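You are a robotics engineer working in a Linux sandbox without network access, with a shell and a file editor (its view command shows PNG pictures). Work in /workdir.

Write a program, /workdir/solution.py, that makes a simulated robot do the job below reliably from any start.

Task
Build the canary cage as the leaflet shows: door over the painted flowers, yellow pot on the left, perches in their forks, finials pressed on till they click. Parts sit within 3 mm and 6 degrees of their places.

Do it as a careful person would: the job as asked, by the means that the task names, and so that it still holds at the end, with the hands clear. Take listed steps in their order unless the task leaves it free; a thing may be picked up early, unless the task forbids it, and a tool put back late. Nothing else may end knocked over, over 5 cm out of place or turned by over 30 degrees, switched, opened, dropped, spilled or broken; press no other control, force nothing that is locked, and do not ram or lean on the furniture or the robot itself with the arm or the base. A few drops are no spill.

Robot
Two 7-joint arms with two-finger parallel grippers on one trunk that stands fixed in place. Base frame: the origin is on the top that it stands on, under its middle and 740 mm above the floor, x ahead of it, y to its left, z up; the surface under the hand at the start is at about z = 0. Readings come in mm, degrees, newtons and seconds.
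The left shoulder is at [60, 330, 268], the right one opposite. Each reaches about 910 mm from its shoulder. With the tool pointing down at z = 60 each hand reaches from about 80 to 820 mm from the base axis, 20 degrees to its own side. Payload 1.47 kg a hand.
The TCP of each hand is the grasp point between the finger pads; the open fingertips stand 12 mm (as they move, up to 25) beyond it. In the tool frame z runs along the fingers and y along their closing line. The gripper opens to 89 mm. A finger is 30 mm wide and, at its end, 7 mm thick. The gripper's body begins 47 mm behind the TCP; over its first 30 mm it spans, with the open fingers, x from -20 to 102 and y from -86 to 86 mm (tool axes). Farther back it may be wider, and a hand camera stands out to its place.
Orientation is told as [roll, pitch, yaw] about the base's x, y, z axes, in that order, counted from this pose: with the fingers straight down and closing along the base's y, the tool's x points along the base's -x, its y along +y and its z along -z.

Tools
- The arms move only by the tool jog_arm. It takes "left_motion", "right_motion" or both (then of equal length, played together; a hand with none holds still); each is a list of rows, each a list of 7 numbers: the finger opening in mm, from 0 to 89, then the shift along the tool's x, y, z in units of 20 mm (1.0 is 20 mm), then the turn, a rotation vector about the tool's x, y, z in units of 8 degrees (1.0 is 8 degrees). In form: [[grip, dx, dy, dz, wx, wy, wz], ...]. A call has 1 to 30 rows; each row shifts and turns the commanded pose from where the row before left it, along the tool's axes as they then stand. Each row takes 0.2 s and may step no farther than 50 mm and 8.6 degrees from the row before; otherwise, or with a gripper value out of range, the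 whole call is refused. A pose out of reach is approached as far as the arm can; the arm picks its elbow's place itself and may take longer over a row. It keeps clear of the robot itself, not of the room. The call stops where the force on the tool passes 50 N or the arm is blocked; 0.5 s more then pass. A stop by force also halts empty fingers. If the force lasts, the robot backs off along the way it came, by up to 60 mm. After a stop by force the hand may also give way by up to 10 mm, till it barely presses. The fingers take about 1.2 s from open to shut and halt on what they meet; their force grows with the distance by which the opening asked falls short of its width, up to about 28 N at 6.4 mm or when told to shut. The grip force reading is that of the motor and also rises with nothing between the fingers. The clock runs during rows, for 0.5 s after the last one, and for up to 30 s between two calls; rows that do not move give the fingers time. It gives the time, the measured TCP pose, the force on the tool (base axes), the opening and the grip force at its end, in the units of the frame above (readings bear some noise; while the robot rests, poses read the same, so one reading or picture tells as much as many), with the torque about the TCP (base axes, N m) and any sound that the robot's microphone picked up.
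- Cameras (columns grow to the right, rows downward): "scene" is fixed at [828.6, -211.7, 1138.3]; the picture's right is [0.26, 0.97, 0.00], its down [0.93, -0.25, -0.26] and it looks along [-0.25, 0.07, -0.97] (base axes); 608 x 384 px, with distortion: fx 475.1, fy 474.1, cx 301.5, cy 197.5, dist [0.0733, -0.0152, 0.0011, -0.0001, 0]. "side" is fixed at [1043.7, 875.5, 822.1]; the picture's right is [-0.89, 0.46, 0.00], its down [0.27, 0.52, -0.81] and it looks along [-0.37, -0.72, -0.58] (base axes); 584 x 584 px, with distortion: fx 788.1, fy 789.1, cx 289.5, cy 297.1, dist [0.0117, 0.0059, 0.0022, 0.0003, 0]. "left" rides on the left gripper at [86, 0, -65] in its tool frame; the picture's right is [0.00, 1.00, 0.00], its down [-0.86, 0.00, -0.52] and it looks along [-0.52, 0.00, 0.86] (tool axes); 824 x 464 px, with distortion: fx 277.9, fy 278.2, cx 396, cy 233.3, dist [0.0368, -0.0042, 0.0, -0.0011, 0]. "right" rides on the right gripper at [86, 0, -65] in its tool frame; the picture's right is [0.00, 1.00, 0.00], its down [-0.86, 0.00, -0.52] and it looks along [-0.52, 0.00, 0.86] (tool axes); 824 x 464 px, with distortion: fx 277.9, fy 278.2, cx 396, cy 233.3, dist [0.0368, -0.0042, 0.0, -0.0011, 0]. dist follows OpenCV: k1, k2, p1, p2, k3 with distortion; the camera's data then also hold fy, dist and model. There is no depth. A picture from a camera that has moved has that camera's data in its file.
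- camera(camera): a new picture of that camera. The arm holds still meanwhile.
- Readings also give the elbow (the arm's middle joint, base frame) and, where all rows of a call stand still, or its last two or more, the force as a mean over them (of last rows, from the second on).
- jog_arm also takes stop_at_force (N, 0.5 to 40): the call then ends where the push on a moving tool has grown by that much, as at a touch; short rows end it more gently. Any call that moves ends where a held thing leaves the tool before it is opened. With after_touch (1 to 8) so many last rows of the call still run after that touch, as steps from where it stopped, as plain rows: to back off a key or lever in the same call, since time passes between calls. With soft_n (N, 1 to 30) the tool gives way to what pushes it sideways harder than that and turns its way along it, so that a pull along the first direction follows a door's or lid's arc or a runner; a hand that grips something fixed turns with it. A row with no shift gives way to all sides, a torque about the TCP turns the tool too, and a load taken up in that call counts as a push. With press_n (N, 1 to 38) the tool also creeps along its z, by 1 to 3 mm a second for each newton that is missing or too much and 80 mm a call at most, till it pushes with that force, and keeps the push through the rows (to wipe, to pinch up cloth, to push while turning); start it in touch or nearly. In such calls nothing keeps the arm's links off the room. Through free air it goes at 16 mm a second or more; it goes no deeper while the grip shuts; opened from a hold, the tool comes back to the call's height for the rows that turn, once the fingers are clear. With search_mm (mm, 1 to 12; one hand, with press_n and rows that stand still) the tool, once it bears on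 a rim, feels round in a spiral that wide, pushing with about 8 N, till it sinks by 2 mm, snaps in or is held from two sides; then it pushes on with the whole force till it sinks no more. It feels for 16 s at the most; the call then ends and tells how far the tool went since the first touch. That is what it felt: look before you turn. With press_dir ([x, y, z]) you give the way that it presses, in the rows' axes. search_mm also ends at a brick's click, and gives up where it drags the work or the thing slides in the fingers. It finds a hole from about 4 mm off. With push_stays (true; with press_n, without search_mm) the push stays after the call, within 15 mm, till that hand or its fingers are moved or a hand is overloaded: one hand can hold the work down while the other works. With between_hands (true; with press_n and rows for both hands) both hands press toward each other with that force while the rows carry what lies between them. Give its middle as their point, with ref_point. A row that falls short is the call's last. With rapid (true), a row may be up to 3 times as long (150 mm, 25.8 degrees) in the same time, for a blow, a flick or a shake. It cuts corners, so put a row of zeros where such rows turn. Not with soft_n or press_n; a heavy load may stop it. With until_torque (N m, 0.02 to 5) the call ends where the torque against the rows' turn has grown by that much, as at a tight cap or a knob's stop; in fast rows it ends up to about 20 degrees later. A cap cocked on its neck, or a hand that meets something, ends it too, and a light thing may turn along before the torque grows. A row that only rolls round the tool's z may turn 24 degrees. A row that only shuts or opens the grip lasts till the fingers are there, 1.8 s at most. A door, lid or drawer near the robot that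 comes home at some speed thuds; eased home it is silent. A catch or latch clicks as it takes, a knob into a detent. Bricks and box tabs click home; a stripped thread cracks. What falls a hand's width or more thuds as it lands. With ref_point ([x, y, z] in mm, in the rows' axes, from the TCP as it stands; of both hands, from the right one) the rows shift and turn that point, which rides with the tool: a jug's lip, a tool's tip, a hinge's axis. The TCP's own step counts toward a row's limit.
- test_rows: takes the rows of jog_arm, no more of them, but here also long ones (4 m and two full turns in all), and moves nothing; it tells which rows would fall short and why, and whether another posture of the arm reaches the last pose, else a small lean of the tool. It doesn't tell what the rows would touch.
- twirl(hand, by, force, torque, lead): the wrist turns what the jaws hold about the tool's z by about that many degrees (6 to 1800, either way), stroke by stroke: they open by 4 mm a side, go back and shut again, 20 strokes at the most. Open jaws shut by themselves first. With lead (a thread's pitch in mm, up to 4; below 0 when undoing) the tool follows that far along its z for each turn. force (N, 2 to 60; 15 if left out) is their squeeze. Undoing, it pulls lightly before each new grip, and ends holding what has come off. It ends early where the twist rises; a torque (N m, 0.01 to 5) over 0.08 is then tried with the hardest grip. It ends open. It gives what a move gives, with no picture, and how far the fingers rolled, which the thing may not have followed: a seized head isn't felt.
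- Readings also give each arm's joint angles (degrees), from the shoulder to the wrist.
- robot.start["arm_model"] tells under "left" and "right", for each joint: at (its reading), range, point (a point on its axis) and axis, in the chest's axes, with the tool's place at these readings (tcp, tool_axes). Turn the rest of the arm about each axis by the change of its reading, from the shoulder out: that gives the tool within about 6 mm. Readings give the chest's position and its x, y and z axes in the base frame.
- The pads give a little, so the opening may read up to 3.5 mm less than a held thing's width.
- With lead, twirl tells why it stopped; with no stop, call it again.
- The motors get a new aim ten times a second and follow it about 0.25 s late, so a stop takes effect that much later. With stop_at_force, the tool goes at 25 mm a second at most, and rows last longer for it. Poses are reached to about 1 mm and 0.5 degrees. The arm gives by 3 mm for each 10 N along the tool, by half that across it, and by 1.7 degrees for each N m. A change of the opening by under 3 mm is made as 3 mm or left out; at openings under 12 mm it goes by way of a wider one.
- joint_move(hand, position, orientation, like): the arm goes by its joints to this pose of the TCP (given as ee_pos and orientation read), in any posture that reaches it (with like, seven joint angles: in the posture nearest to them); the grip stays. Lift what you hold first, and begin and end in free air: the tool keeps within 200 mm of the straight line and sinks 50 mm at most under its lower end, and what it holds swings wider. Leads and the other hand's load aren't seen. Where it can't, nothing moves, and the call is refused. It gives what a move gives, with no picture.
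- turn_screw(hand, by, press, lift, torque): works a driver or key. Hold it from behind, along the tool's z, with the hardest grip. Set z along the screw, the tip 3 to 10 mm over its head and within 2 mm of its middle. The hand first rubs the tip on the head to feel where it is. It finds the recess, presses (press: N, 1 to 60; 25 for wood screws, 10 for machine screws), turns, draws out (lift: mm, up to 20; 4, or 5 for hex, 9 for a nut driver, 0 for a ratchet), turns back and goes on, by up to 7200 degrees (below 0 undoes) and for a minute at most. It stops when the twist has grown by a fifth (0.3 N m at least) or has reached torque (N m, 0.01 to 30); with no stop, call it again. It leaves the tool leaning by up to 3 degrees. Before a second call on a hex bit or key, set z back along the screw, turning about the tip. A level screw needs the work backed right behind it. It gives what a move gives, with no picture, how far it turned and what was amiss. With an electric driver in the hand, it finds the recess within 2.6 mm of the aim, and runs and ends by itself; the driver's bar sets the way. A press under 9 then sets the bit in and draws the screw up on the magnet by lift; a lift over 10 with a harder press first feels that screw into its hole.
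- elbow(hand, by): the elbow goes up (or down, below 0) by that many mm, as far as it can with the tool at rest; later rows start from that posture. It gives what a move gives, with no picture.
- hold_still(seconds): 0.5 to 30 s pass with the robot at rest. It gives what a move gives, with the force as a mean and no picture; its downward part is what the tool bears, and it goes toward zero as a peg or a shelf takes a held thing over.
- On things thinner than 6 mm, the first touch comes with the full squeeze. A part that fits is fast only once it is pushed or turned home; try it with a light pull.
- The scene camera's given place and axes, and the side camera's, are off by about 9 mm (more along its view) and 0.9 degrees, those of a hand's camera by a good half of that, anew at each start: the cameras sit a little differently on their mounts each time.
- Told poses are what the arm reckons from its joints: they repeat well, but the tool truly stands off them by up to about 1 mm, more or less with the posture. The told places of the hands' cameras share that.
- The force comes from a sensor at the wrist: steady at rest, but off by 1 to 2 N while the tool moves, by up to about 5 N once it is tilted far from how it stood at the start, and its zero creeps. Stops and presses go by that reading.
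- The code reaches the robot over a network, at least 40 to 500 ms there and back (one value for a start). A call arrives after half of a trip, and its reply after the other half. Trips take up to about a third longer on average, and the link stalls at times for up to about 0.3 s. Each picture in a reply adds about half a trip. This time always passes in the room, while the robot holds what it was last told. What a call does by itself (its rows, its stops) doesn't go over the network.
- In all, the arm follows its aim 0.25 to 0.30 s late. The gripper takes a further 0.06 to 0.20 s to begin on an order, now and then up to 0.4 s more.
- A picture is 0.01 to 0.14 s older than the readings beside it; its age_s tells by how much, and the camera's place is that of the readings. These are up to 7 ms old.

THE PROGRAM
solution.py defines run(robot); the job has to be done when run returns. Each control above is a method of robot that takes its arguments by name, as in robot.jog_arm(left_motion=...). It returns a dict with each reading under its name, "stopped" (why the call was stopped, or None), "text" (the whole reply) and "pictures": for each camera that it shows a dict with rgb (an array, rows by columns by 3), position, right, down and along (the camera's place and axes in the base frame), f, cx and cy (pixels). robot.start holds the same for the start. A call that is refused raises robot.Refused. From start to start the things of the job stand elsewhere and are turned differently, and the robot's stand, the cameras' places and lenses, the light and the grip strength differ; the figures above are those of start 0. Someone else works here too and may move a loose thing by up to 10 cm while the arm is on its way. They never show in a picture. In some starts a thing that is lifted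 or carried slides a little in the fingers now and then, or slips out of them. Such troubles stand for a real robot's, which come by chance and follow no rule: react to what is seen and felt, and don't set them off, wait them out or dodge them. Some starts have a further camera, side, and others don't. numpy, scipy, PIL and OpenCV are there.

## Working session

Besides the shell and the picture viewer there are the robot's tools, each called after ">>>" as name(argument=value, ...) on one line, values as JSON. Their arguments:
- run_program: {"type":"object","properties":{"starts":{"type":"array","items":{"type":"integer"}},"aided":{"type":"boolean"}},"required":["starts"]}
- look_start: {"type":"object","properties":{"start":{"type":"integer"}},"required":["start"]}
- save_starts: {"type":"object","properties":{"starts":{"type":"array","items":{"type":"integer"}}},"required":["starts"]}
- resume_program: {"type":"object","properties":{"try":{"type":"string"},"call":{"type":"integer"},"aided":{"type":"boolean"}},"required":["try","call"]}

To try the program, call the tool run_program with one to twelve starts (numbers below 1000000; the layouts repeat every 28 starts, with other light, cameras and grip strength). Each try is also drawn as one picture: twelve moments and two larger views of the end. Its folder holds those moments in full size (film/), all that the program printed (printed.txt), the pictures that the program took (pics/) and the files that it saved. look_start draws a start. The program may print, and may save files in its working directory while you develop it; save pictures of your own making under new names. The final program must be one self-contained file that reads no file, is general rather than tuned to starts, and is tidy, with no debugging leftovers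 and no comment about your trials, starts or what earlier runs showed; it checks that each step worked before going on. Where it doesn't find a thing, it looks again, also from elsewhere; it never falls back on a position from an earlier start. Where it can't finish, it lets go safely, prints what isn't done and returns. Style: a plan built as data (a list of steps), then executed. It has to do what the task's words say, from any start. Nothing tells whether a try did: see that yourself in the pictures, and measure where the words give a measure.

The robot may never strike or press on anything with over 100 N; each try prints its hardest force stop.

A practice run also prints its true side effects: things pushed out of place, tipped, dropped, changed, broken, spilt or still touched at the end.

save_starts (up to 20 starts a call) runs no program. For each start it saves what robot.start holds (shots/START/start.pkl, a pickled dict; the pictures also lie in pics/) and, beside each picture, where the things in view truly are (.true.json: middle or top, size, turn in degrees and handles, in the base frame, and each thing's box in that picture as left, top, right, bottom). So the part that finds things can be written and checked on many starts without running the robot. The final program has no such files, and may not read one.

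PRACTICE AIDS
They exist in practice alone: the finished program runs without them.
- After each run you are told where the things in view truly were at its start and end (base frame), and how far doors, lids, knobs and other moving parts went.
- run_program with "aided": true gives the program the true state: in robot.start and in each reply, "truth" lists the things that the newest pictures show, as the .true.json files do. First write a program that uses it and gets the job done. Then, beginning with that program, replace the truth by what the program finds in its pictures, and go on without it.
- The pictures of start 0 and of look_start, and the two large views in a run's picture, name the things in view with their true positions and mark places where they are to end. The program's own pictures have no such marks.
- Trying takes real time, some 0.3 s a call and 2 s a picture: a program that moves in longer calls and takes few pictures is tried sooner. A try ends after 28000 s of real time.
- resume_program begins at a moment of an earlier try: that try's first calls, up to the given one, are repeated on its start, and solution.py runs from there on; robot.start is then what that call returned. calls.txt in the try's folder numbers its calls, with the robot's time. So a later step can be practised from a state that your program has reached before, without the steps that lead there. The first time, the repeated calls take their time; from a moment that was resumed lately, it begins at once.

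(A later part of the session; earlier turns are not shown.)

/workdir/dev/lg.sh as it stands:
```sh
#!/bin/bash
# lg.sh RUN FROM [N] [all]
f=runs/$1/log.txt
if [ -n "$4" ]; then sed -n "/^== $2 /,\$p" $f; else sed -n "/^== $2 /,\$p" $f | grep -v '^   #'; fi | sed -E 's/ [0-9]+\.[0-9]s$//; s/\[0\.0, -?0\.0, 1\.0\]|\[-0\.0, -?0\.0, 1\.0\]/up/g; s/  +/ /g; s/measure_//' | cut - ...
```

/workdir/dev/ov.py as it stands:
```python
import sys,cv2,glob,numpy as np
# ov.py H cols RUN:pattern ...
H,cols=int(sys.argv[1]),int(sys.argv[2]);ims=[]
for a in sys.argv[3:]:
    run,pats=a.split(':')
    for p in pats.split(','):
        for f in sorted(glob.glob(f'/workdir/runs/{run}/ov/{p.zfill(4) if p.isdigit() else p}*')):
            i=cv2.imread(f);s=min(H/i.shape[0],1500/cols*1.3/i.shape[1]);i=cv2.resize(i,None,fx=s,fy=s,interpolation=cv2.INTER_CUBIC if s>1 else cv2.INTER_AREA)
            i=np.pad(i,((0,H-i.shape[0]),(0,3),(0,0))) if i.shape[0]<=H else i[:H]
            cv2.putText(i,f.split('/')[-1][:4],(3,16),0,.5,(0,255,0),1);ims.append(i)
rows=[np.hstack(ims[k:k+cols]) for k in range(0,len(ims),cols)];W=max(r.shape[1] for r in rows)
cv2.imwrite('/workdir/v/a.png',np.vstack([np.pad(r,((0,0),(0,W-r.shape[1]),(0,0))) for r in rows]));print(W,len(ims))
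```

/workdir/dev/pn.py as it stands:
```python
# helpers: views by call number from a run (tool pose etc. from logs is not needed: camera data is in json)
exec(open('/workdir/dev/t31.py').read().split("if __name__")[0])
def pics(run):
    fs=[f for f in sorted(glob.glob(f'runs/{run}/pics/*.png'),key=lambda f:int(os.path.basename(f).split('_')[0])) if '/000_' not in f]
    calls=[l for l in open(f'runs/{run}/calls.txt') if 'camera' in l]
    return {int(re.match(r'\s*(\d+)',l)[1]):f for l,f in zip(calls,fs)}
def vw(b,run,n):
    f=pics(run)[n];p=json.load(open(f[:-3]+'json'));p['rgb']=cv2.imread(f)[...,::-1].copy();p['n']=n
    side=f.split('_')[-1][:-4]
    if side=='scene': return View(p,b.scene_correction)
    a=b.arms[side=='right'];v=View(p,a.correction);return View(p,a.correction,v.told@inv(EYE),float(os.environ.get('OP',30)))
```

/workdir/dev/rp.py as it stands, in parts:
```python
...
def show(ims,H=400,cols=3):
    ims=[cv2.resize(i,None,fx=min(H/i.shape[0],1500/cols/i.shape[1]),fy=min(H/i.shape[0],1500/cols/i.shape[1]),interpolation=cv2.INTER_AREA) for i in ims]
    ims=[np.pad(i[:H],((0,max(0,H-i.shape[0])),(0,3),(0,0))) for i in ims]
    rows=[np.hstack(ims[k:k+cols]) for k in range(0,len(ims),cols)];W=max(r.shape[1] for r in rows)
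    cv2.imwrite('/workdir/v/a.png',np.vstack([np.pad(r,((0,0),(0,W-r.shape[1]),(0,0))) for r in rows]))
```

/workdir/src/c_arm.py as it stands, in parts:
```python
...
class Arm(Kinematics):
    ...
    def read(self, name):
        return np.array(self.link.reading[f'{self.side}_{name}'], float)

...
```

```bash
cd /workdir && W=150 dev/lg.sh 028_start43 14 260 all | sed -n '70,260p' | grep -v 'joi\|look_across<' | cut -c1-140; python dev/ov.py 330 3 028_start43:0391_look_across_back,0396_measure,0420_measure
```

```text
 #422 t705 jog r6 [586.3 -96.9 329.9] w6.0 F[-0.4 -0.1 -0.9] j3=1 {'stop_at_force': 6.0} 
 #423 t707 jog r10 [586.9 -96.5 324.6] w6.0 F[-0.8 -0.1 0.7] j3=1 {'stop_at_force': 3.0} stopped in row 9 (right hand): the force on the too
 #424 t708 jog r2 [585.8 -96.5 329.4] w6.0 F[-0.3 0.1 -0.7] j3=1 {'stop_at_force': 6.0} 
 #425 t710 jog r10 [586.3 -96.3 324.6] w6.0 F[-0.6 0. 0.6] j3=1 {'stop_at_force': 3.0} stopped in row 8 (right hand): the force on the tool 
 #426 t712 jog r2 [586.5 -98.7 329.1] w6.0 F[-0.5 -0.1 -0.9] j3=1 {'stop_at_force': 6.0} 
 #427 t714 jog r10 [586.1 -98.7 324.4] w6.0 F[-0.2 0.1 0.8] j3=1 {'stop_at_force': 3.0} stopped in row 9 (right hand): the force on the tool
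 #428 t715 jog r2 [585.5 -96.9 328.7] w6.0 F[-0.7 -0.2 -1.1] j3=1 {'stop_at_force': 6.0} 
 #429 t718 jog r11 [585.7 -97.1 319. ] w6.0 F[-0.2 0.3 -0.4] j3=1 {'stop_at_force': 3.0} 
 #430 t718 jog r1 [586.6 -96.7 318.4] w6.0 F[-0.5 0. -0.7] j3=1 {'stop_at_force': 6.0} 
 #431 t720 jog r9 [583.8 -97.7 317.3] w6.0 F[-0.1 0.2 0.4] j3=1 {'stop_at_force': 3.0} stopped in row 7 (right hand): the force on the tool 
 #432 t721 jog r1 [587. -96.6 317.9] w6.0 F[-0.2 -0.2 -0.7] j3=1 {'stop_at_force': 6.0} 
 #433 t723 jog r9 [582.8 -96.4 317.1] w6.0 F[-0.3 -0.1 0.1] j3=1 {'stop_at_force': 3.0} stopped in row 7 (right hand): the force on the tool
 #434 t724 jog r2 [588. -97.7 318. ] w6.0 F[-0.1 -0.4 -0.4] j3=1 {'stop_at_force': 6.0} 
 #435 t727 jog r9 [583.1 -98.4 317.4] w6.0 F[-0.3 -0.1 0.6] j3=1 {'stop_at_force': 3.0} stopped in row 8 (right hand): the force on the tool
 #436 t728 jog r2 [589.1 -97.5 317. ] w6.0 F[-0.2 0. -0.8] j3=1 {'stop_at_force': 6.0} 
 #437 t730 jog r9 [584. -98.3 316.1] w6.0 F[-0.1 0. 0.7] j3=1 {'stop_at_force': 3.0} stopped in row 9 (right hand): the force on the tool ch
 #438 t731 jog r2 [588.4 -96.1 317.7] w6.0 F[-0.2 -0.1 -0.8] j3=1 {'stop_at_force': 6.0} 
 #439 t734 jog r9 [583.2 -96.8 315.4] w6.0 F[-0.5 0.1 -0.8] j3=1 {'stop_at_force': 3.0} stopped in row 9 (right hand): the force on the tool
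 #440 t735 jog r2 [588.8 -97.3 318.6] w6.0 F[-0.4 -0.1 -0.7] j3=1 {'stop_at_force': 6.0} 
 #441 t737 jog r9 [582.1 -98.6 315.6] w6.0 F[0. 0. 1.6] j3=2 {'stop_at_force': 3.0} 
 #442 t738 jog r2 [587.1 -96.2 318.3] w6.0 F[-0.6 0.2 -0.7] j3=1 {'stop_at_force': 6.0} 
 #443 t741 jog r9 [579.9 -97.2 315.6] w6.0 F[0.2 0.3 1.9] j3=1 {'stop_at_force': 3.0} 
 #444 t742 jog r3 [588.1 -97.7 318.2] w6.0 F[-0.4 -0.2 -0.3] j3=2 {'stop_at_force': 6.0} 
 #445 t744 jog r9 [581.1 -99.3 315.5] w6.0 F[0. 0.2 1.8] j3=2 {'stop_at_force': 3.0} 
 #446 t746 jog r3 [590.9 -95.8 318. ] w6.0 F[-0.5 0. -0.7] j3=2 {'stop_at_force': 6.0} 
 #447 t748 jog r9 [584.2 -98.1 315.1] w6.0 F[-0.2 -0.2 1.2] j3=2 {'stop_at_force': 3.0} 
 < lower False
 #448 t750 jog r5 [580.2 -98.3 347. ] w6.0 F[-0.2 0. -0.7] j3=2 
 > aim
 #449 t751 jog r2 [580.2 -98.3 386. ] w6.0 F[-0.3 -0.2 -0.9] j3=2 
 #451 t753 jog r1 [ 549.9 -104. 377.8] w6.0 F[-0.2 -0.3 -0.5] j3=2 
 fit load1<seen back panel pics[453] sup 0.64 n119 d[-0.8 0.1 -1.3 -1.2 -0.5 0.1] -> (521.1 -109.0 234.5|-169.2|up) 0.1s 
 fit cage<aim base pics[453] sup 0.75 n471 d[-0. -0.2 0.9 -0. 0.2 -0.1] -> (564.8 -172.1 0.9|10.7|up) 0.5s 
 > look_across
 #460 t768 jog r7 [ 550. -103.4 346.5] w6.0 F[-0.1 -0.2 -0.4] j3=2 {'stop_at_force': 4.5} 
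 fit load1<seen back panel pics[462] sup 0.69 n104 d[ 0.5 0. 0.6 0. -0.3 0.1] -> (522.5 -108.6 202.3|-169.1|[0.01, 0.0, 1.0]) 0.1s 
 fit cage<aim base pics[462] sup 0.72 n479 d[ 0.2 0.4 0.8 -0. 0.1 0. ] -> (564.9 -171.7 0.8|10.8|up) 0.5s 
 #463 t772 jog r6 [578.6 -97.5 347.8] w6.0 F[ 0. 0.2 -1. ] j3=2 {'stop_at_force': 4.5} 
 < aim True
 > lower
 #464 t774 jog r6 [585.8 -96. 329.3] w6.0 F[-0.2 -0.3 -0.5] j3=2 {'stop_at_force': 6.0} 
 #465 t776 jog r11 [585.9 -95.8 323.8] w6.0 F[0. 0. 1.1] j3=2 {'stop_at_force': 3.0} stopped in row 10 (right hand): the force on the tool c
 #466 t778 jog r2 [585.7 -96. 328. ] w6.0 F[ 0.2 -0.3 -1.2] j3=2 {'stop_at_force': 6.0} 
 #467 t780 jog r10 [585.7 -95.9 324.4] w6.0 F[-0.1 0.1 1. ] j3=2 {'stop_at_force': 3.0} stopped in row 9 (right hand): the force on the tool
 #468 t781 jog r2 [586.3 -98.5 328.2] w6.0 F[-0.2 -0.2 -0.8] j3=2 {'stop_at_force': 6.0} 
 #469 t783 jog r10 [586.4 -98.3 324.1] w6.0 F[-0.3 0. 1.1] j3=2 {'stop_at_force': 3.0} stopped in row 8 (right hand): the force on the tool 
 #470 t784 jog r2 [584.1 -97.7 328.4] w6.0 F[-0.1 0. -0.7] j3=2 {'stop_at_force': 6.0} 
 #471 t787 jog r10 [584.3 -97.8 318. ] w6.0 F[-0.1 0.1 -0.4] j3=2 {'stop_at_force': 3.0} 
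 #472 t788 jog r1 [585.9 -97.2 317.5] w6.0 F[-0.1 -0.3 -0.5] j3=2 {'stop_at_force': 6.0} 
 #473 t789 jog r9 [583.4 -97.8 317.4] w6.0 F[-0.1 -0.1 1. ] j3=2 {'stop_at_force': 3.0} stopped in row 6 (right hand): the force on the tool
 #474 t790 jog r1 [586.5 -96.7 317.1] w6.0 F[ 0. 0. -0.8] j3=2 {'stop_at_force': 6.0} 
 #475 t792 jog r9 [583.7 -96.6 317.1] w6.0 F[-0.3 -0.2 1.8] j3=2 {'stop_at_force': 3.0} stopped in row 5 (right hand): the force on the tool
 #476 t793 jog r1 [587.1 -98.1 315.9] w6.0 F[-0.4 0. -0.7] j3=2 {'stop_at_force': 6.0} 
 #477 t794 jog r9 [584.5 -98.1 315.8] w6.0 F[-0.2 -0.2 -0.4] j3=2 {'stop_at_force': 3.0} stopped in row 5 (right hand): the force on the too
 #478 t795 jog r2 [588.4 -96.5 316.9] w6.0 F[-0.7 0. -0.4] j3=2 {'stop_at_force': 6.0} 
 #479 t798 jog r9 [583.4 -97.5 316.3] w6.0 F[-0.1 0. 1.6] j3=2 {'stop_at_force': 3.0} stopped in row 7 (right hand): the force on the tool c
 #480 t798 jog r2 [588.6 -95.7 316.8] w6.0 F[-0.6 0.3 -0.7] j3=2 {'stop_at_force': 6.0} 
 #481 t800 jog r9 [585.5 -96.7 316. ] w6.0 F[-0.2 -0.2 0.4] j3=2 {'stop_at_force': 3.0} stopped in row 7 (right hand): the force on the tool
 #482 t801 jog r1 [587.1 -97.5 316.9] w6.0 F[-0.1 0. 0. ] j3=2 {'stop_at_force': 6.0} 
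 #483 t804 jog r9 [582.5 -97.8 315.4] w6.0 F[0. 0.1 1.2] j3=2 {'stop_at_force': 3.0} stopped in row 9 (right hand): the force on the tool ch
 #484 t805 jog r2 [586.1 -96.3 317. ] w6.0 F[-0.8 0. -0.4] j3=2 {'stop_at_force': 6.0} 
 #485 t807 jog r9 [580.5 -97.5 315.7] w6.0 F[ 0.1 -0.1 1.2] j3=2 {'stop_at_force': 3.0} stopped in row 9 (right hand): the force on the tool
 #486 t808 jog r2 [587. -97.7 316.4] w6.0 F[-0.1 0.1 -0.5] j3=2 {'stop_at_force': 6.0} 
 #487 t811 jog r9 [580. -99.1 314.1] w6.0 F[0.4 0. 2.3] j3=2 {'stop_at_force': 3.0} 
 #488 t812 jog r3 [589.8 -95.8 317.1] w6.0 F[-0.2 0. -0.5] j3=2 {'stop_at_force': 6.0} 
 #489 t815 jog r9 [582.5 -97. 314.5] w6.0 F[-0.1 0.1 0. ] j3=2 {'stop_at_force': 3.0} stopped in row 9 (right hand): the force on the tool c
 < lower False
 #490 t816 jog r5 [579.1 -98.8 347. ] w6.0 F[-0.2 0.3 -0.4] j3=3 
 > aim
 #491 t818 jog r2 [578.9 -98.9 386.5] w6.0 F[-0.2 0.1 -0.6] j3=3 
 #493 t819 jog r1 [ 548.8 -104.3 377.5] w6.0 F[-0.1 0. -0.3] j3=3 
 fit load1<seen back panel pics[495] sup 0.62 n113 d[-1.1 -0.2 -0.5 0.2 -0.2 -0.1] -> (521.2 -108.3 233.6|-169.0|[-0.0, -0.01, 1.0]) 0.1s 
 fit cage<aim base pics[495] sup 0.75 n470 d[-0.2 -0.2 0.6 0.1 0.1 0. ] -> (564.7 -171.9 0.6|10.8|up) 0.4s 
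 > look_across
 #502 t835 jog r7 [ 548.7 -104.9 347.1] w6.0 F[-0.2 0.4 -0.3] j3=3 {'stop_at_force': 4.5} 
 fit load1<seen back panel pics[504] sup 0.69 n106 d[ 0.7 0.1 1.1 -0. -0.1 0.1] -> (522.0 -108.9 202.2|-169.3|up) 0.1s 
 fit cage<aim base pics[504] sup 0.71 n488 d[ 0.2 0. 0.9 0. 0.1 -0. ] -> (564.9 -171.9 0.9|10.8|up) 0.5s 
 #505 t839 jog r6 [578.7 -99. 347.7] w6.0 F[-0.1 0.1 -0.4] j3=3 {'stop_at_force': 4.5} 
 < aim True
 > lower
 #506 t841 jog r6 [585.1 -97.9 328.8] w6.0 F[-0.2 0. -0.6] j3=3 {'stop_at_force': 6.0} 
 #507 t844 jog r11 [585.4 -97.7 324. ] w6.0 F[-0.4 0.1 0.8] j3=3 {'stop_at_force': 3.0} stopped in row 10 (right hand): the force on the too
 #508 t845 jog r2 [584.8 -95.7 328.4] w6.0 F[-0.1 0.2 -0.5] j3=3 {'stop_at_force': 6.0} 
 #509 t847 jog r10 [584.7 -96.1 323.9] w6.0 F[-0.1 0. 0.7] j3=3 {'stop_at_force': 3.0} stopped in row 8 (right hand): the force on the tool 
 #510 t848 jog r2 [585.4 -98.6 328.4] w6.0 F[-0.3 0.1 -0.5] j3=3 {'stop_at_force': 6.0} 
 #511 t850 jog r11 [585.6 -98.2 323.8] w6.0 F[-0.2 0.1 1. ] j3=3 {'stop_at_force': 3.0} stopped in row 10 (right hand): the force on the too
 #512 t851 jog r2 [584.2 -98.3 328.1] w6.0 F[-0.1 -0.1 -0.7] j3=3 {'stop_at_force': 6.0} 
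 #513 t854 jog r10 [583.4 -98. 318.2] w6.0 F[-0.2 0. -0.5] j3=3 {'stop_at_force': 3.0} 
 #514 t855 jog r1 [585.3 -97.5 318.5] w6.0 F[-0.3 0.2 -0.4] j3=3 {'stop_at_force': 6.0} 
 #515 t858 jog r9 [579.2 -99. 315. ] w6.0 F[-0.1 0. 0.3] j3=3 {'stop_at_force': 3.0} stopped in row 9 (right hand): the force on the tool ch
 #516 t859 jog r2 [585.6 -96.7 318.3] w6.0 F[-0.3 -0.3 -0.5] j3=3 {'stop_at_force': 6.0} 
 #517 t861 jog r9 [580.9 -97.6 316.6] w6.0 F[-0.5 0. 0.9] j3=3 {'stop_at_force': 3.0} stopped in row 9 (right hand): the force on the tool c
 #518 t862 jog r2 [585.9 -98.2 316.2] w6.0 F[-0.1 -0.1 -0.3] j3=3 {'stop_at_force': 6.0} 
 #519 t865 jog r9 [579.1 -99.2 315.1] w6.0 F[ 0.3 -0.2 2.2] j3=3 {'stop_at_force': 3.0} 
 #520 t866 jog r3 [588.1 -97.5 316.5] w6.0 F[ 0. 0.1 -0.5] j3=3 {'stop_at_force': 6.0} 
 #521 t868 jog r9 [580.6 -98.8 314.8] w6.0 F[0.1 0.1 1.7] j3=3 {'stop_at_force': 3.0} 
 #522 t870 jog r3 [587.9 -96.6 316.7] w6.0 F[-0.2 0. -0.7] j3=3 {'stop_at_force': 6.0} 
 #523 t872 jog r9 [580.8 -97.7 314.8] w6.0 F[-0.1 0. 1.4] j3=3 {'stop_at_force': 3.0} 
 #524 t873 jog r3 [588.5 -97.6 317. ] w6.0 F[-0.2 0.3 -0.4] j3=3 {'stop_at_force': 6.0} 
 #525 t876 jog r9 [581.2 -98.8 314.2] w6.0 F[-0.1 -0.1 1.1] j3=3 {'stop_at_force': 3.0} 
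 #526 t877 jog r2 [586.6 -95.4 317.1] w6.0 F[-0.1 0. -0.5] j3=3 {'stop_at_force': 6.0} 
 #527 t879 jog r9 [579.9 -97.7 314.2] w6.0 F[0. 0.2 0.4] j3=3 {'stop_at_force': 3.0} 
 #528 t880 jog r1 [577.5 -97.3 313.6] w6.0 F[0.3 0.1 2.5] j3=3 
 #529 t887 jog r30 [578.6 -97.7 196.4] w6.0 F[4.1 1.7 2.2] j3=3 {'stop_at_force': 12.0} 
 #530 t888 jog r2 [578.6 -97.4 191.8] w6.0 F[4.5 1.8 8. ] j3=4 {'stop_at_force': 12.0} 
 #531 t889 jog r10 [579.7 -97.4 190.8] w6.0 F[3.4 0.9 0.2] j3=3 {'stop_at_force': 6.0} stopped in row 6 (right hand): the force on the tool 
 < lower False
 #532 t894 jog r20 [578. -99.2 347. ] w6.0 F[-0.1 -0.2 0.2] j3=4 
 !! Trouble the back panel does not go in
 > recover
 > put
 > aim
 #533 t896 jog r2 [ 577.6 -100.2 384.3] w6.0 F[-0.1 -0.4 -0.7] j3=4 
 #535 t900 jog r8 [521.1 121.2 226.2] w6.0 F[ 0. 0.1 -0.4] j3=1 
 fit load1<seen back panel pics[537] sup 0.55 n87 d[ 1.5 -0.1 0.1 0.7 0.3 -0.7] -> (519.1 96.2 81.4|-89.2|[0.01, -0.0, 1.0]) 0.1s 
 > look_across
 #551 t924 jog r7 [520.9 121.1 194.3] w6.0 F[-0.3 0.3 -0.3] j3=1 {'stop_at_force': 4.5} 
 fit load1<seen back panel pics[553] sup 0.51 n78 d[ 0.6 0.1 0.1 0.7 0. -0.8] -> (520.5 92.5 50.6|-89.7|[-0.0, 0.02, 1.0]) 0.1s 
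 #554 t926 jog r1 [520.5 122.3 193.8] w6.0 F[-0.3 0.1 -0.3] j3=1 {'stop_at_force': 4.5} 
 < aim True
 > lower
 #555 t927 jog r4 [520.6 122.3 176.9] w6.0 F[-0.2 0.3 -0.5] j3=1 {'stop_at_force': 6.0} 
 #556 t929 jog r12 [520.8 122.4 175.6] w6.0 F[-0.2 -0.1 0.4] j3=1 {'stop_at_force': 3.0} stopped in row 5 (right hand): the force on the too
 #557 t930 jog r1 [521.4 121.5 176.7] w6.0 F[-0.1 0.4 -0.4] j3=1 {'stop_at_force': 6.0} 
 #558 t932 jog r12 [521.2 121.5 162.7] w6.0 F[-0.3 -0.1 -0.3] j3=2 {'stop_at_force': 3.0} 
 #559 t934 jog r5 [521.8 122.3 161.5] w6.0 F[-0.5 -0.4 0.8] j3=2 {'stop_at_force': 6.0} stopped in row 5 (right hand): the force on the tool
 fit load1<lower back panel pics[561] sup 0.48 n72 d[ 0.7 -0.1 0.1 0.7 -0. -0.8] -> (522.4 94.6 17.9|-89.7|[-0.01, 0.01, 1.0]) 0.1s 
 < lower True
 #562 t937 jog r3 [521.8 122.3 161.5] w20.0 F[-0.2 0.1 0.3] j3=2 
 #563 t939 jog r5 [521.7 115.6 216.3] w20.0 F[-0.2 0.1 0.2] j3=2 
 > locate
 fit check_racks<inspect end pics[570, 574, 577] sup 0.73 n348 d[ 0. 1.4 -0.1 0.6 0.1 -0.1] -> (420.8 129.0 15.2|90.0|[0.01, 0.0, 1.0]) 0.4s
 fit check_racks<inspect end pics[570, 574, 577] sup 0.73 n348 d[ 0. 1.3 -0.1 4.1 0.1 -0.1] -> (420.8 129.0 15.1|90.0|[0.01, 0.0, 1.0]) 0.4s
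 fit check_racks<inspect end pics[570, 574, 577] sup 0.73 n348 d[ 0. 1.4 -0.1 -2.9 0.1 -0.1] -> (420.7 129.0 15.2|90.0|[0.01, 0.0, 1.0]) 0.3
 fit check_racks<inspect end pics[570, 574, 577] sup 0.67 n361 d[ 0.5 1.3 0.1 0.5 0. -0.1] -> (468.8 129.6 15.2|90.0|[0.01, 0.0, 1.0]) 0.4s 
 fit check_racks<inspect end pics[570, 574, 577] sup 0.68 n360 d[ 0.4 1.2 0.1 4. 0. -0.1] -> (468.9 129.5 15.2|90.0|[0.01, 0.0, 1.0]) 0.3s 
 fit check_racks<inspect end pics[570, 574, 577] sup 0.67 n359 d[ 0.4 1.4 0. -3. 0. -0.1] -> (468.8 129.5 15.3|90.0|[0.01, 0.0, 1.0]) 0.4s 
 fit check_racks<inspect back panel pics[570, 574, 577] sup 0.61 n662 d[-0.2 0.6 -0.5 0.1 0.3 0.2] -> (574.6 94.1 14.4|90.3|[0.0, 0.01, 1.0]
 fit check_racks<inspect back panel pics[570, 574, 577] sup 0.61 n659 d[-0.1 0.7 -0.6 3.5 0.2 0.2] -> (574.6 94.2 14.3|90.3|up) 0.6s 
 fit check_racks<inspect back panel pics[570, 574, 577] sup 0.60 n660 d[-0.2 0.6 -0.4 -3.5 0.3 0.1] -> (574.6 94.1 14.5|90.3|[0.0, 0.01, 1.0
 recognise back panel pics[570, 574, 577] r15 0.42/0.31/619(521.4 93.2 15.8|-91.1|[-0.01, 0.01, 1.0]) 0.41/0.30/613(520.9 93.2 15.9|-91.1|[-
 LEG back panel right final c3.2 at[-28. 0. 145.6] z[0.0, 0.0, -1.0] (521.4 93.2 15.8|-91.1|[-0.01, 0.01, 1.0])>(551.8 -103.1 34.9|-169.2|up
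 > take
889 5
```

View /workdir/v/a.png

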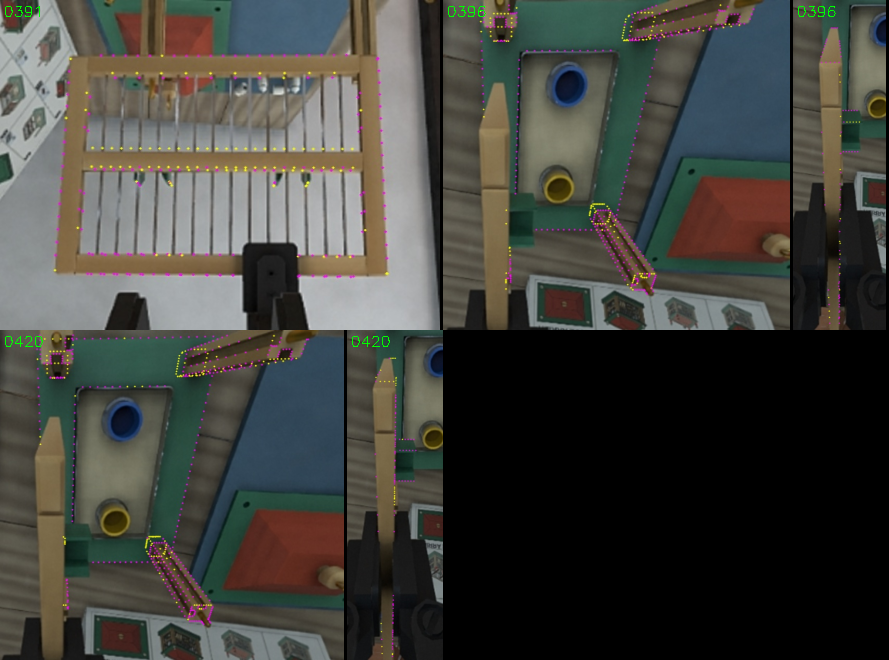

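```bash
cd /workdir && W=150 dev/lg.sh 028_start43 10 200 all | sed -n '1,/== 14/p' | grep -v 'joi' | grep -v 'jog.*F.\{10,22\} j3=[-0-9]* $' | cut -c1-150 | head -70; ls runs/028_start43/film; cat runs/028_start43/printed.txt | head -50
```

```text
== 10 post fitted call 237 real 963
 LEG post 1 left final c3.6 at[ 0. 3.9 166.4] z[-0.0, -0.26, -0.97] (594.9 252.3 14.8|90.1|up)>(477.1 -260.1 11.5|10.9|up)
 LEG post 2 left final c3.6 at[ 0. 3.9 166.4] z[-0.0, -0.26, -0.97] (539.9 252.2 15.0|90.1|up)>(477.1 -260.1 11.5|10.9|up)
 LEG post 3 left final c3.6 at[ 0. 3.9 166.4] z[-0.0, -0.26, -0.97] (484.9 252.1 15.1|90.1|up)>(477.1 -260.1 11.5|10.9|up)
 LEG post 4 right final c3.5 at[ -3.9 0. 166.4] z[0.26, -0.0, -0.97] (429.9 252.0 15.3|90.1|up)>(477.1 -260.1 11.5|10.9|up)
 LEG post 4 right final c3.5 at[ -3.9 0. 166.4] z[0.26, -0.0, -0.97] (429.9 252.0 15.3|90.1|up)>(477.1 -260.1 11.5|10.9|up)
 > take
 fit look_again<seize post pics[247] sup 0.75 n103 d[ 1.1 -0.2 -0.1 0. 0.2 -0.3] -> (430.1 253.1 15.2|89.8|up) 0.1s 
 #249 t439 jog r10 [430.9 247.2 190.1] w34.0 F[-0.2 0.5 -0.3] j3=2 {'stop_at_force': 6.0} 
 #250 t441 jog r5 [430.1 249.9 181.8] w34.0 F[-0.1 0.3 -0.1] j3=3 {'stop_at_force': 6.0} 
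 fit look_again<seize post pics[252] sup 0.71 n110 d[-0.2 -0.2 -0.3 -0.1 0.1 -0.1] -> (430.3 252.9 14.9|89.8|up) 0.1s 
 > put
 > aim
 #261 t458 jog r7 [ 473.9 -260.1 217.5] w20.0 F[-0.1 0.2 -0.4] j3=0 {'stop_at_force': 4.5} 
 fit load1<seen post pics[263] sup 0.74 n110 d[-2. -0.4 0.3 -0.4 0.1 0.2] -> (475.3 -260.9 50.6|10.7|[0.0, 0.01, 1.0]) 0.1s 
 fit load2<seen post pics[263] sup 0.74 n110 d[-2.2 -0.4 0.6 -0.5 0.1 0.2] -> (475.2 -260.9 50.3|10.7|[0.0, 0.01, 1.0]) 0.1s 
 fit load8<seen post pics[263] sup 0.75 n110 d[-2.3 -0.5 0.7 -0.5 0.2 0.4] -> (475.2 -260.9 50.2|10.5|[0.0, 0.01, 1.0]) 0.1s 
 fit cage<aim base pics[263] sup 0.83 n123 d[-1.4 -0.6 0.3 -0. 0.1 -0.4] -> (565.6 -172.1 0.3|10.5|up) 0.1s 
 #264 t460 jog r1 [ 474.2 -260.9 216.4] w20.0 F[-0.4 0.2 -0.3] j3=-0 {'stop_at_force': 4.5} 
 < aim True
 > lower
 #265 t462 jog r2 [ 473.8 -261.1 206.8] w20.0 F[-0.2 0.3 -0.6] j3=-0 {'stop_at_force': 6.0} 
 #266 t465 jog r12 [ 473.7 -260.7 191.9] w20.0 F[-0.1 0.4 -0.6] j3=-0 {'stop_at_force': 3.0} 
 #267 t467 jog r3 [ 473.8 -260.9 183.7] w20.0 F[-0.4 0.4 -0.3] j3=-0 {'stop_at_force': 12.0} 
 #268 t468 jog r6 [ 474.2 -260.8 177.5] w20.0 F[-0.8 0.5 2.3] j3=-0 {'stop_at_force': 6.0} 
 fit load1<lower post pics[270] sup 0.70 n94 d[-2.2 -0.3 0.7 -0.3 0.4 0.5] -> (475.7 -260.0 9.9|10.5|up) 0.1s 
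 fit load2<lower post pics[270] sup 0.70 n94 d[-2.6 -0.3 1.3 -0.3 0.3 0.4] -> (475.1 -260.1 9.3|10.6|up) 0.1s 
 fit load8<lower post pics[270] sup 0.71 n95 d[-2.7 -0.4 1.4 -0.3 0.4 0.6] -> (475.1 -260.1 9.2|10.4|up) 0.1s 
 < lower True
 > sits_right
 fit cage<g base pics[274] sup 0.80 n118 d[-0. -0.3 0. -0.1 -0.1 -0.1] -> (565.6 -172.5 0.0|10.4|up) 0.1s 
 fit sits_right<g post pics[274] sup 0.70 n101 d[ 1.2 -0.1 0.7 0. 0.2 0.4] -> (475.8 -260.3 10.8|10.8|up) 0.1s 
 < sits_right True
== 11 post fitted call 274 real 1077
 LEG post 1 left rest c6.0 at[ 0. 0. 167.] z[0.0, 0.0, -1.0] (594.9 252.3 14.8|90.1|up)>(438.3 16.0 15.3|90.1|up)
 LEG post 2 right final c5.3 at[ -7.5 0. 164.9] z[0.5, -0.0, -0.87] (539.9 252.2 15.0|90.1|up)>(681.5 -222.4 10.3|100.4|up)
 LEG post 3 right final c3.8 at[ -3.9 0. 166.4] z[0.26, -0.0, -0.97] (484.9 252.1 15.1|90.1|up)>(681.5 -222.4 10.3|100.4|up)
 LEG post 3 right final c3.8 at[ -3.9 0. 166.4] z[0.26, -0.0, -0.97] (484.9 252.1 15.1|90.1|up)>(681.5 -222.4 10.3|100.4|up)
 > take
 fit look_again<seize post pics[279] sup 0.79 n102 d[ 0.7 -0.5 -0.1 -0.1 0.2 -0.1] -> (485.3 252.8 15.0|90.0|up) 0.1s 
 #281 t487 jog r10 [485.5 247.8 189.8] w34.0 F[-0.3 0.2 0.2] j3=2 {'stop_at_force': 6.0} 
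 #282 t489 jog r5 [485.5 249.1 181.7] w34.0 F[-0.1 0.2 0. ] j3=2 {'stop_at_force': 6.0} 
 fit look_again<seize post pics[284] sup 0.73 n110 d[-0.5 0. -0.2 -0. 0.1 -0. ] -> (485.3 252.3 14.8|90.0|[0.0, 0.01, 1.0]) 0.1s 
 > put
 > aim
 #291 t503 jog r6 [ 682.2 -226. 215.2] w20.0 F[-0.5 0.3 -0.5] j3=-1 {'stop_at_force': 4.5} 
 fit load1<seen post pics[293] sup 0.74 n106 d[-0.7 -0.4 1. -0. 0.2 0.4] -> (680.8 -222.5 47.6|100.1|up) 0.1s 
 fit load2<seen post pics[293] sup 0.74 n106 d[-1. -0.4 1.3 -0. 0.3 0.5] -> (680.8 -222.6 47.3|100.0|up) 0.1s 
 fit load8<seen post pics[293] sup 0.73 n108 d[-1.1 -0.4 1.5 -0. 0.3 0.8] -> (680.7 -222.6 47.1|99.7|up) 0.1s 
 fit cage<aim base pics[293] sup 0.80 n262 d[-0.3 0.9 1. -0.3 0.1 0.1] -> (565.2 -171.6 1.0|10.5|up) 0.2s 
 #294 t506 jog r1 [ 682.6 -223.6 217.3] w20.0 F[ 0.1 0.2 -0.7] j3=-1 {'stop_at_force': 4.5} 
 < aim True
 > lower
 #295 t507 jog r3 [ 683.1 -224. 207. ] w20.0 F[-0.4 0. -0.6] j3=-1 {'stop_at_force': 6.0} 
 #296 t510 jog r12 [ 683. -224. 193.5] w20.0 F[ 0. 0.1 -0.6] j3=-0 {'stop_at_force': 3.0} 
 #297 t511 jog r2 [ 683.1 -224. 185.3] w20.0 F[ 0.1 0.2 -0.4] j3=-0 {'stop_at_force': 12.0} 
 #298 t513 jog r6 [ 683.1 -223.9 178. ] w20.0 F[-0.1 0.2 0.8] j3=-0 {'stop_at_force': 6.0} 
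 fit load1<lower post pics[300] sup 0.73 n90 d[-0.5 -0.2 0.6 0. 0.2 0.2] -> (682.0 -221.2 10.5|100.9|[0.0, 0.01, 1.0]) 0.1s 
 fit load2<lower post pics[300] sup 0.73 n89 d[-0.8 -0.2 1. 0. 0.2 0.4] -> (682.0 -221.4 10.1|100.8|up) 0.1s 
 fit load8<lower post pics[300] sup 0.73 n89 d[-0.9 -0.3 1.2 0. 0.3 0.7] -> (681.9 -221.5 9.9|100.4|up) 0.1s 
 < lower True
 > sits_right
 fit cage<g base pics[304] sup 0.78 n232 d[-0.1 -0.5 1.2 -0.2 -0.1 -0.1] -> (565.2 -172.1 1.2|10.4|up) 0.2s 
 fit sits_right<g post pics[304] sup 0.79 n102 d[ 0.9 0.3 -1.1 0. 0.3 0.3] -> (681.6 -221.6 10.5|100.7|up) 0.1s 
 < sits_right True
== 12 post fitted call 304 real 1179
 LEG post 1 left final c4.2 at[ 3.9 -0. 166.4] z[-0.26, 0.0, -0.97] (594.9 252.3 14.8|90.1|up)>(655.8 -84.3 11.1|-169.6|up)
 LEG post 2 left final c4.2 at[ 3.9 -0. 166.4] z[-0.26, 0.0, -0.97] (539.9 252.2 15.0|90.1|up)>(655.8 -84.3 11.1|-169.6|up)
 LEG post 1 left final c4.2 at[ 3.9 -0. 166.4] z[-0.26, 0.0, -0.97] (594.9 252.3 14.8|90.1|up)>(655.8 -84.3 11.1|-169.6|up)
 > take
00_0s.png
01_46s.png
02_104s.png
03_167s.png
04_280s.png
05_430s.png
06_654s.png
07_807s.png
08_994s.png
09_1204s.png
10_1439s.png
11_1716s.png
Stopped at perch fitted : no grasp brings the perch to its place
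```

```bash
cd /workdir && cat > dev/t59.py <<'E'
exec(open('/workdir/dev/pn.py').read())
run=sys.argv[1];ps=pics(run)
ims=[cv2.imread(ps[int(n)]) for n in sys.argv[4:]]
show(ims,int(sys.argv[2]),int(sys.argv[3]))
E
python dev/t59.py 028_start43 420 2 387 396 420 504
```

```text
(no output)
```

View /workdir/v/a.png

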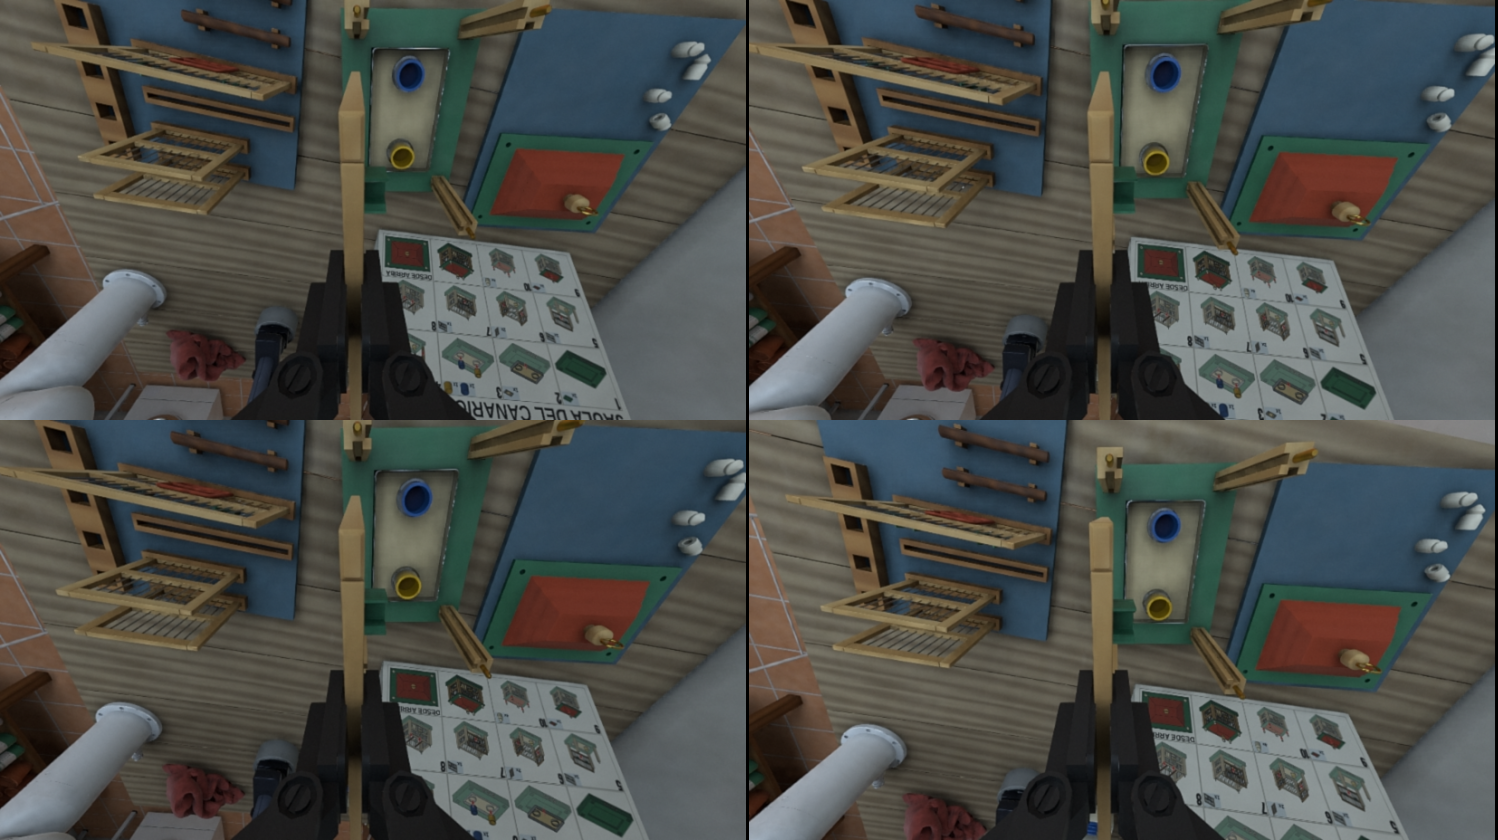

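```bash
cd /workdir && W=150 dev/lg.sh 028_start43 13 200 all | sed -n '1,/== 14/p' | grep -v 'joi' | cut -c1-150 | head -40;  W=150 dev/lg.sh 028_start43 14 900 | sed -n '/> recover/,/== 15/p' | grep -v 'check_racks\|look_across' | cut -c1-170 | sed -n '8,70p'; python - <<'E'
import cv2,numpy as np
a=[cv2.imread(f'/workdir/runs/028_start43/film/{n}.png') for n in ('06_654s','07_807s')]
print(a[0].shape)
cv2.imwrite('/workdir/v/a.png',np.hstack(a))
E
```

```text
== 13 post fitted call 337 real 1290
 LEG post 2 left final c3.1 at[ 0. 0. 167.] z[0.0, 0.0, -1.0] (539.9 252.2 15.0|90.1|up)>(450.0 -123.5 11.3|-79.2|up)
 > take
 fit look_again<seize post pics[341] sup 0.80 n107 d[-0.1 -0.7 -0.1 -0.1 0. 0.1] -> (540.6 252.1 14.9|90.2|up) 0.1s 
 #342 t574 jog l1 [540.3 253.1 236.6] w34.0 F[ 0.2 -0.3 0.1] j3=-2 
 #343 t577 jog l10 [540.8 252.9 191.1] w34.0 F[ 0.2 -0.7 -0.3] j3=-2 {'stop_at_force': 6.0} 
 #344 t578 jog l5 [540.9 252.9 181.9] w34.0 F[ 0.1 -0.2 0.2] j3=-2 {'stop_at_force': 6.0} 
 fit look_again<seize post pics[346] sup 0.74 n116 d[ 0.3 -0. -0.5 -0. -0.3 -0.3] -> (540.6 252.4 14.4|89.9|[0.0, -0.01, 1.0]) 0.1s 
 #347 t582 jog l3 [540.9 252.9 182.1] w20.0 F[-0.1 -0.1 0.3] j3=-2 
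 #348 t583 jog l5 [540.3 253.2 217.5] w20.0 F[ 0. -0.3 -0.7] j3=-2 
 > put
 > aim
 #349 t585 jog l4 [539.6 253.9 337.3] w20.0 F[ 0.1 -0.4 -0.5] j3=-1 
 #353 t591 jog l3 [ 450.2 -124.3 246.8] w20.0 F[ 0. -0.2 -0.3] j3=1 
 #354 t593 jog l6 [ 451.2 -123.9 216.6] w20.0 F[ 0.3 -0.3 -0.2] j3=1 {'stop_at_force': 4.5} 
 fit load1<seen post pics[356] sup 0.77 n120 d[ 0.5 -0.6 0.8 0.1 0.3 -0.4] -> (452.0 -123.8 48.8|-78.9|up) 0.1s 
 fit load2<seen post pics[356] sup 0.77 n120 d[ 0.4 -0.6 0.9 0.1 0.3 -0.3] -> (452.0 -123.8 48.7|-79.0|[-0.0, 0.01, 1.0]) 0.1s 
 fit load8<seen post pics[356] sup 0.77 n120 d[ 0.4 -0.6 0.8 0.1 0.3 -0.5] -> (452.0 -123.8 48.7|-78.8|[-0.0, 0.01, 1.0]) 0.1s 
 fit cage<aim base pics[356] sup 0.79 n189 d[ 0. 0.2 1.2 -0.1 0.1 0.1] -> (566.1 -172.5 1.2|10.9|up) 0.3s 
 #357 t596 jog l1 [ 450. -124.2 217.7] w20.0 F[ 0. -0.5 -0.2] j3=1 {'stop_at_force': 4.5} 
 < aim True
 > lower
 #358 t597 jog l2 [ 450. -123.6 207.7] w20.0 F[ 0.2 -0.5 -0.2] j3=1 {'stop_at_force': 6.0} 
 #359 t600 jog l12 [ 449.9 -123.2 193.2] w20.0 F[ 0.3 -0.3 -0.1] j3=1 {'stop_at_force': 3.0} 
 #360 t602 jog l3 [ 450.2 -124.3 185.5] w20.0 F[ 0.3 0.9 -0.3] j3=1 {'stop_at_force': 12.0} 
 #361 t604 jog l6 [ 450.1 -124.4 178.1] w20.0 F[0.2 0.1 0.7] j3=2 {'stop_at_force': 6.0} 
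 fit load1<lower post pics[363] sup 0.66 n104 d[ 0.4 -0.6 0.8 -0.2 -0.8 -0.1] -> (449.7 -121.4 9.9|-79.2|[0.01, -0.01, 1.0]) 0.1s 
 fit load2<lower post pics[363] sup 0.68 n102 d[ 0.2 -0.6 1. -0.1 -0.9 -0.1] -> (449.7 -120.8 9.7|-79.2|[0.01, -0.01, 1.0]) 0.1s 
 fit load8<lower post pics[363] sup 0.67 n102 d[ 0.1 -0.6 1. -0.2 -0.9 -0.1] -> (449.6 -120.8 9.6|-79.2|[0.01, -0.01, 1.0]) 0.1s 
 < lower True
 #364 t607 jog l3 [ 450.1 -124.3 178.1] w34.0 F[ 0.4 -0.1 0.2] j3=2 
 #365 t608 jog l5 [ 449.9 -124.3 232.4] w34.0 F[ 0.1 -0.4 0.3] j3=2 
 > sits_right
 fit cage<g base pics[367] sup 0.82 n202 d[-0.2 0.2 1.2 -0.2 0.2 0. ] -> (565.9 -172.4 1.2|10.9|up) 0.2s 
 fit sits_right<g post pics[367] sup 0.77 n108 d[ 0.1 0.4 -0.6 -0.4 0. 0.3] -> (449.6 -123.9 10.8|-78.7|[0.0, 0.01, 1.0]) 0.1s 
 < sits_right True
== 14 back panel fitted call 367 real 1392
 fit load1<lower back panel pics[561] sup 0.48 n72 d[ 0.7 -0.1 0.1 0.7 -0. -0.8] -> (522.4 94.6 17.9|-89.7|[-0.01, 0.01, 1.0]) 0.1s 
 < lower True
 > locate
 recognise back panel pics[570, 574, 577] r15 0.42/0.31/619(521.4 93.2 15.8|-91.1|[-0.01, 0.01, 1.0]) 0.41/0.30/613(520.9 93.2 15.9|-91.1|[-0.01, 0.01
 LEG back panel right final c3.2 at[-28. 0. 145.6] z[0.0, 0.0, -1.0] (521.4 93.2 15.8|-91.1|[-0.01, 0.01, 1.0])>(551.8 -103.1 34.9|-169.2|up)
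 > take
 fit look_again<seize back panel pics[584] sup 0.61 n156 d[ 0.1 0.4 0.3 -0.5 0.2 1.2] -> (521.4 92.9 16.1|-89.8|[-0.01, 0.02, 1.0]) 0.2s 
 fit look_again<seize back panel pics[589] sup 0.39 n169 d[ 0.2 -0.5 0.2 -0.2 -0.3 0.6] -> (522.0 92.1 16.2|-89.3|[-0.02, 0.02, 1.0]) 0.2s 
 !! Trouble the back panel is not where it was
 > recover
 > locate
 recognise back panel pics[597, 601, 604] r15 0.40/0.30/623(522.4 93.6 16.0|-91.0|[-0.02, 0.01, 1.0]) 0.40/0.30/618(522.3 93.6 15.9|-91.0|[-0.02, 0.01
 LEG back panel right final c3.2 at[-28. 0. 145.6] z[0.0, 0.0, -1.0] (522.4 93.6 16.0|-91.0|[-0.02, 0.01, 1.0])>(551.8 -103.1 34.9|-169.2|up)
 > take
 fit look_again<seize back panel pics[611] sup 0.45 n190 d[ 1.3 -0.1 0. -0.5 -0.6 0.7] -> (524.4 92.8 16.0|-90.3|[-0.03, 0.02, 1.0]) 0.1s 
 fit look_again<seize back panel pics[616] sup 0.57 n166 d[ 2.4 0.2 0.1 -0.2 -1.7 0.1] -> (528.9 92.8 16.0|-90.2|[-0.06, 0.02, 1.0]) 0.1s 
 > put
 > aim
 fit load1<seen back panel pics[623] sup 0.36 n79 d[-1.6 0.2 0.1 -0.5 -0.2 -0. ] -> (520.9 -110.2 233.1|-169.0|[0.0, 0.01, 1.0]) 0.1s 
 fit cage<aim base pics[623] sup 0.21 n458 d[-0.8 -1.5 0.4 0. -0.2 -0.4] -> (564.1 -173.4 0.4|10.4|up) 0.5s 
 < aim False
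 > find_again
 fit find_again<put base pics[628] sup 0.22 n483 d[-4.6 -3.8 -0. 0. 0. -0.5] -> (560.3 -175.6 -0.0|10.3|up) 0.5s 
 fit find_again<put base pics[628] sup 0.62 n460 d[-5.9 4. 0.5 -0.5 0.1 -1. ] -> (540.4 -152.5 0.5|24.6|[0.0, 0.01, 1.0]) 0.5s 
 fit find_again<put base pics[628] sup 0.16 n527 d[-0.4 1.8 -0. 0.1 0.1 -1.9] -> (522.3 -286.3 -0.0|5.6|up) 0.5s 
 fit find_again<put base pics[632, 636] sup 0.75 n1253 d[1.9 0.3 0.5 0. 0. 0.1] -> (542.4 -152.2 0.5|24.7|up) 1.2s 
 > aim
 fit load1<seen back panel pics[644] sup 0.44 n163 d[ 0.2 -0.7 -0.1 -0.2 -0. -0.5] -> (487.5 -98.2 233.1|-154.9|[0.0, -0.01, 1.0]) 0.1s 
 fit cage<aim base pics[644] sup 0.76 n463 d[-1.4 -1.1 0.6 -0.1 0.3 -0.3] -> (540.9 -153.4 0.6|24.4|up) 0.5s 
 fit load1<seen back panel pics[659] sup 0.42 n156 d[-0.3 -0.6 0.1 -0.2 -0.1 -0.6] -> (484.0 -101.7 202.6|-155.4|[0.01, 0.0, 1.0]) 0.1s 
 fit cage<aim base pics[659] sup 0.73 n416 d[ 0.1 0.1 0.7 -0. 0.2 0. ] -> (540.9 -153.3 0.7|24.4|up) 0.5s 
 < aim True
 > lower
 < lower True
 > sits_right
 fit cage<g base pics[676] sup 0.20 n556 d[ 1.3 1.7 0.7 -0. 0.1 0.3] -> (542.2 -151.6 0.7|24.7|up) 0.5s 
 fit sits_right<g back panel pics[676] sup 0.45 n174 d[-0.6 -1.5 0.3 1.6 -0.2 3.6] -> (511.5 -89.2 35.2|-152.0|[0.0, -0.03, 1.0]) 0.1s 
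 < sits_right True
== 15 end panel fitted call 676 real 2604
 > recover
 > find_again
 fit find_again<fit_part board pics[748] sup 0.62 n706 d[-0.3 2.7 0.4 0.1 -0.3 -0.1] -> (569.8 137.0 0.4|-0.0|up) 0.8s 
 fit find_again<fit_part board pics[748] sup 0.62 n709 d[-0.4 3.2 0.4 0.1 -0.2 0.7] -> (569.9 137.0 0.4|-0.0|up) 0.7s 
 fit find_again<fit_part board pics[748] sup 0.08 n759 d[-0.8 -5.2 0. -0.1 0. 0.4] -> (544.5 348.9 0.0|-87.1|up) 0.7s 
 fit find_again<fit_part board pics[752, 755] sup 0.57 n1336 d[ 0.5 -2.5 0.6 -0.1 0. 0.1] -> (570.3 134.5 0.6|0.1|up) 1.3s 
 > locate
 recognise end pics[759, 762, 765] r15 0.69/0.46/438(469.6 129.8 15.7|90.3|[-0.08, 0.0, 1.0]) 0.66/0.45/419(458.4 129.8 155.0|-89.8|[0.09, -0.0, -1.0]
 LEG end panel 2 right final c3.1 at[ 0. 0. 145.6] z[0.0, 0.0, -1.0] (469.6 129.8 15.7|-89.7|[-0.08, 0.0, 1.0])>(608.1 -122.5 34.6|-69.9|up)
 > take
 fit look_again<seize end pics[771] sup 0.73 n104 d[ 0.9 0.8 -0.1 -0.1 -0.7 -0.4] -> (471.4 130.5 15.6|89.9|[-0.09, 0.0, 1.0]) 0.1s 
 fit look_again<seize end pics[776] sup 0.60 n83 d[-0.4 -0.2 -0.1 -0.2 0.3 -0.2] -> (470.6 130.1 15.5|89.7|[-0.09, 0.01, 1.0]) 0.1s 
 > put
 > aim
 fit load1<seen end pics[783] sup 0.85 n53 d[0.3 0.2 0.1 0.3 0.2 0. ] -> (617.4 -150.6 232.5|-70.1|[0.01, 0.0, 1.0]) 0.1s 
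 fit cage<aim base pics[783] sup 0.75 n429 d[-0.4 1.2 0.7 -0.3 0.1 -0. ] -> (509.0 -157.5 0.7|20.1|up) 0.5s 
 fit load1<seen end pics[792] sup 0.78 n59 d[-0.2 -0.4 0.1 -0.1 -0.2 0.1] -> (618.5 -149.9 202.0|-70.2|up) 0.1s 
 fit cage<aim base pics[792] sup 0.76 n414 d[-0.1 0.1 0.8 -0.3 0.1 0. ] -> (508.8 -157.4 0.8|20.1|up) 0.5s 
 < aim True
 > lower
 < lower True
 > sits_right
 fit cage<g base pics[805] sup 0.69 n460 d[ 0.6 0.6 0.9 -0.3 0.1 -0.1] -> (509.4 -157.0 0.9|20.0|up) 0.5s 
 fit sits_right<g end pics[805] sup 0.76 n82 d[ 2. 0.7 -0.2 0.3 -1.2 0.3] -> (611.6 -119.7 34.4|-69.7|[-0.02, -0.0, 1.0]) 0.1s 
(400, 640, 3)
```

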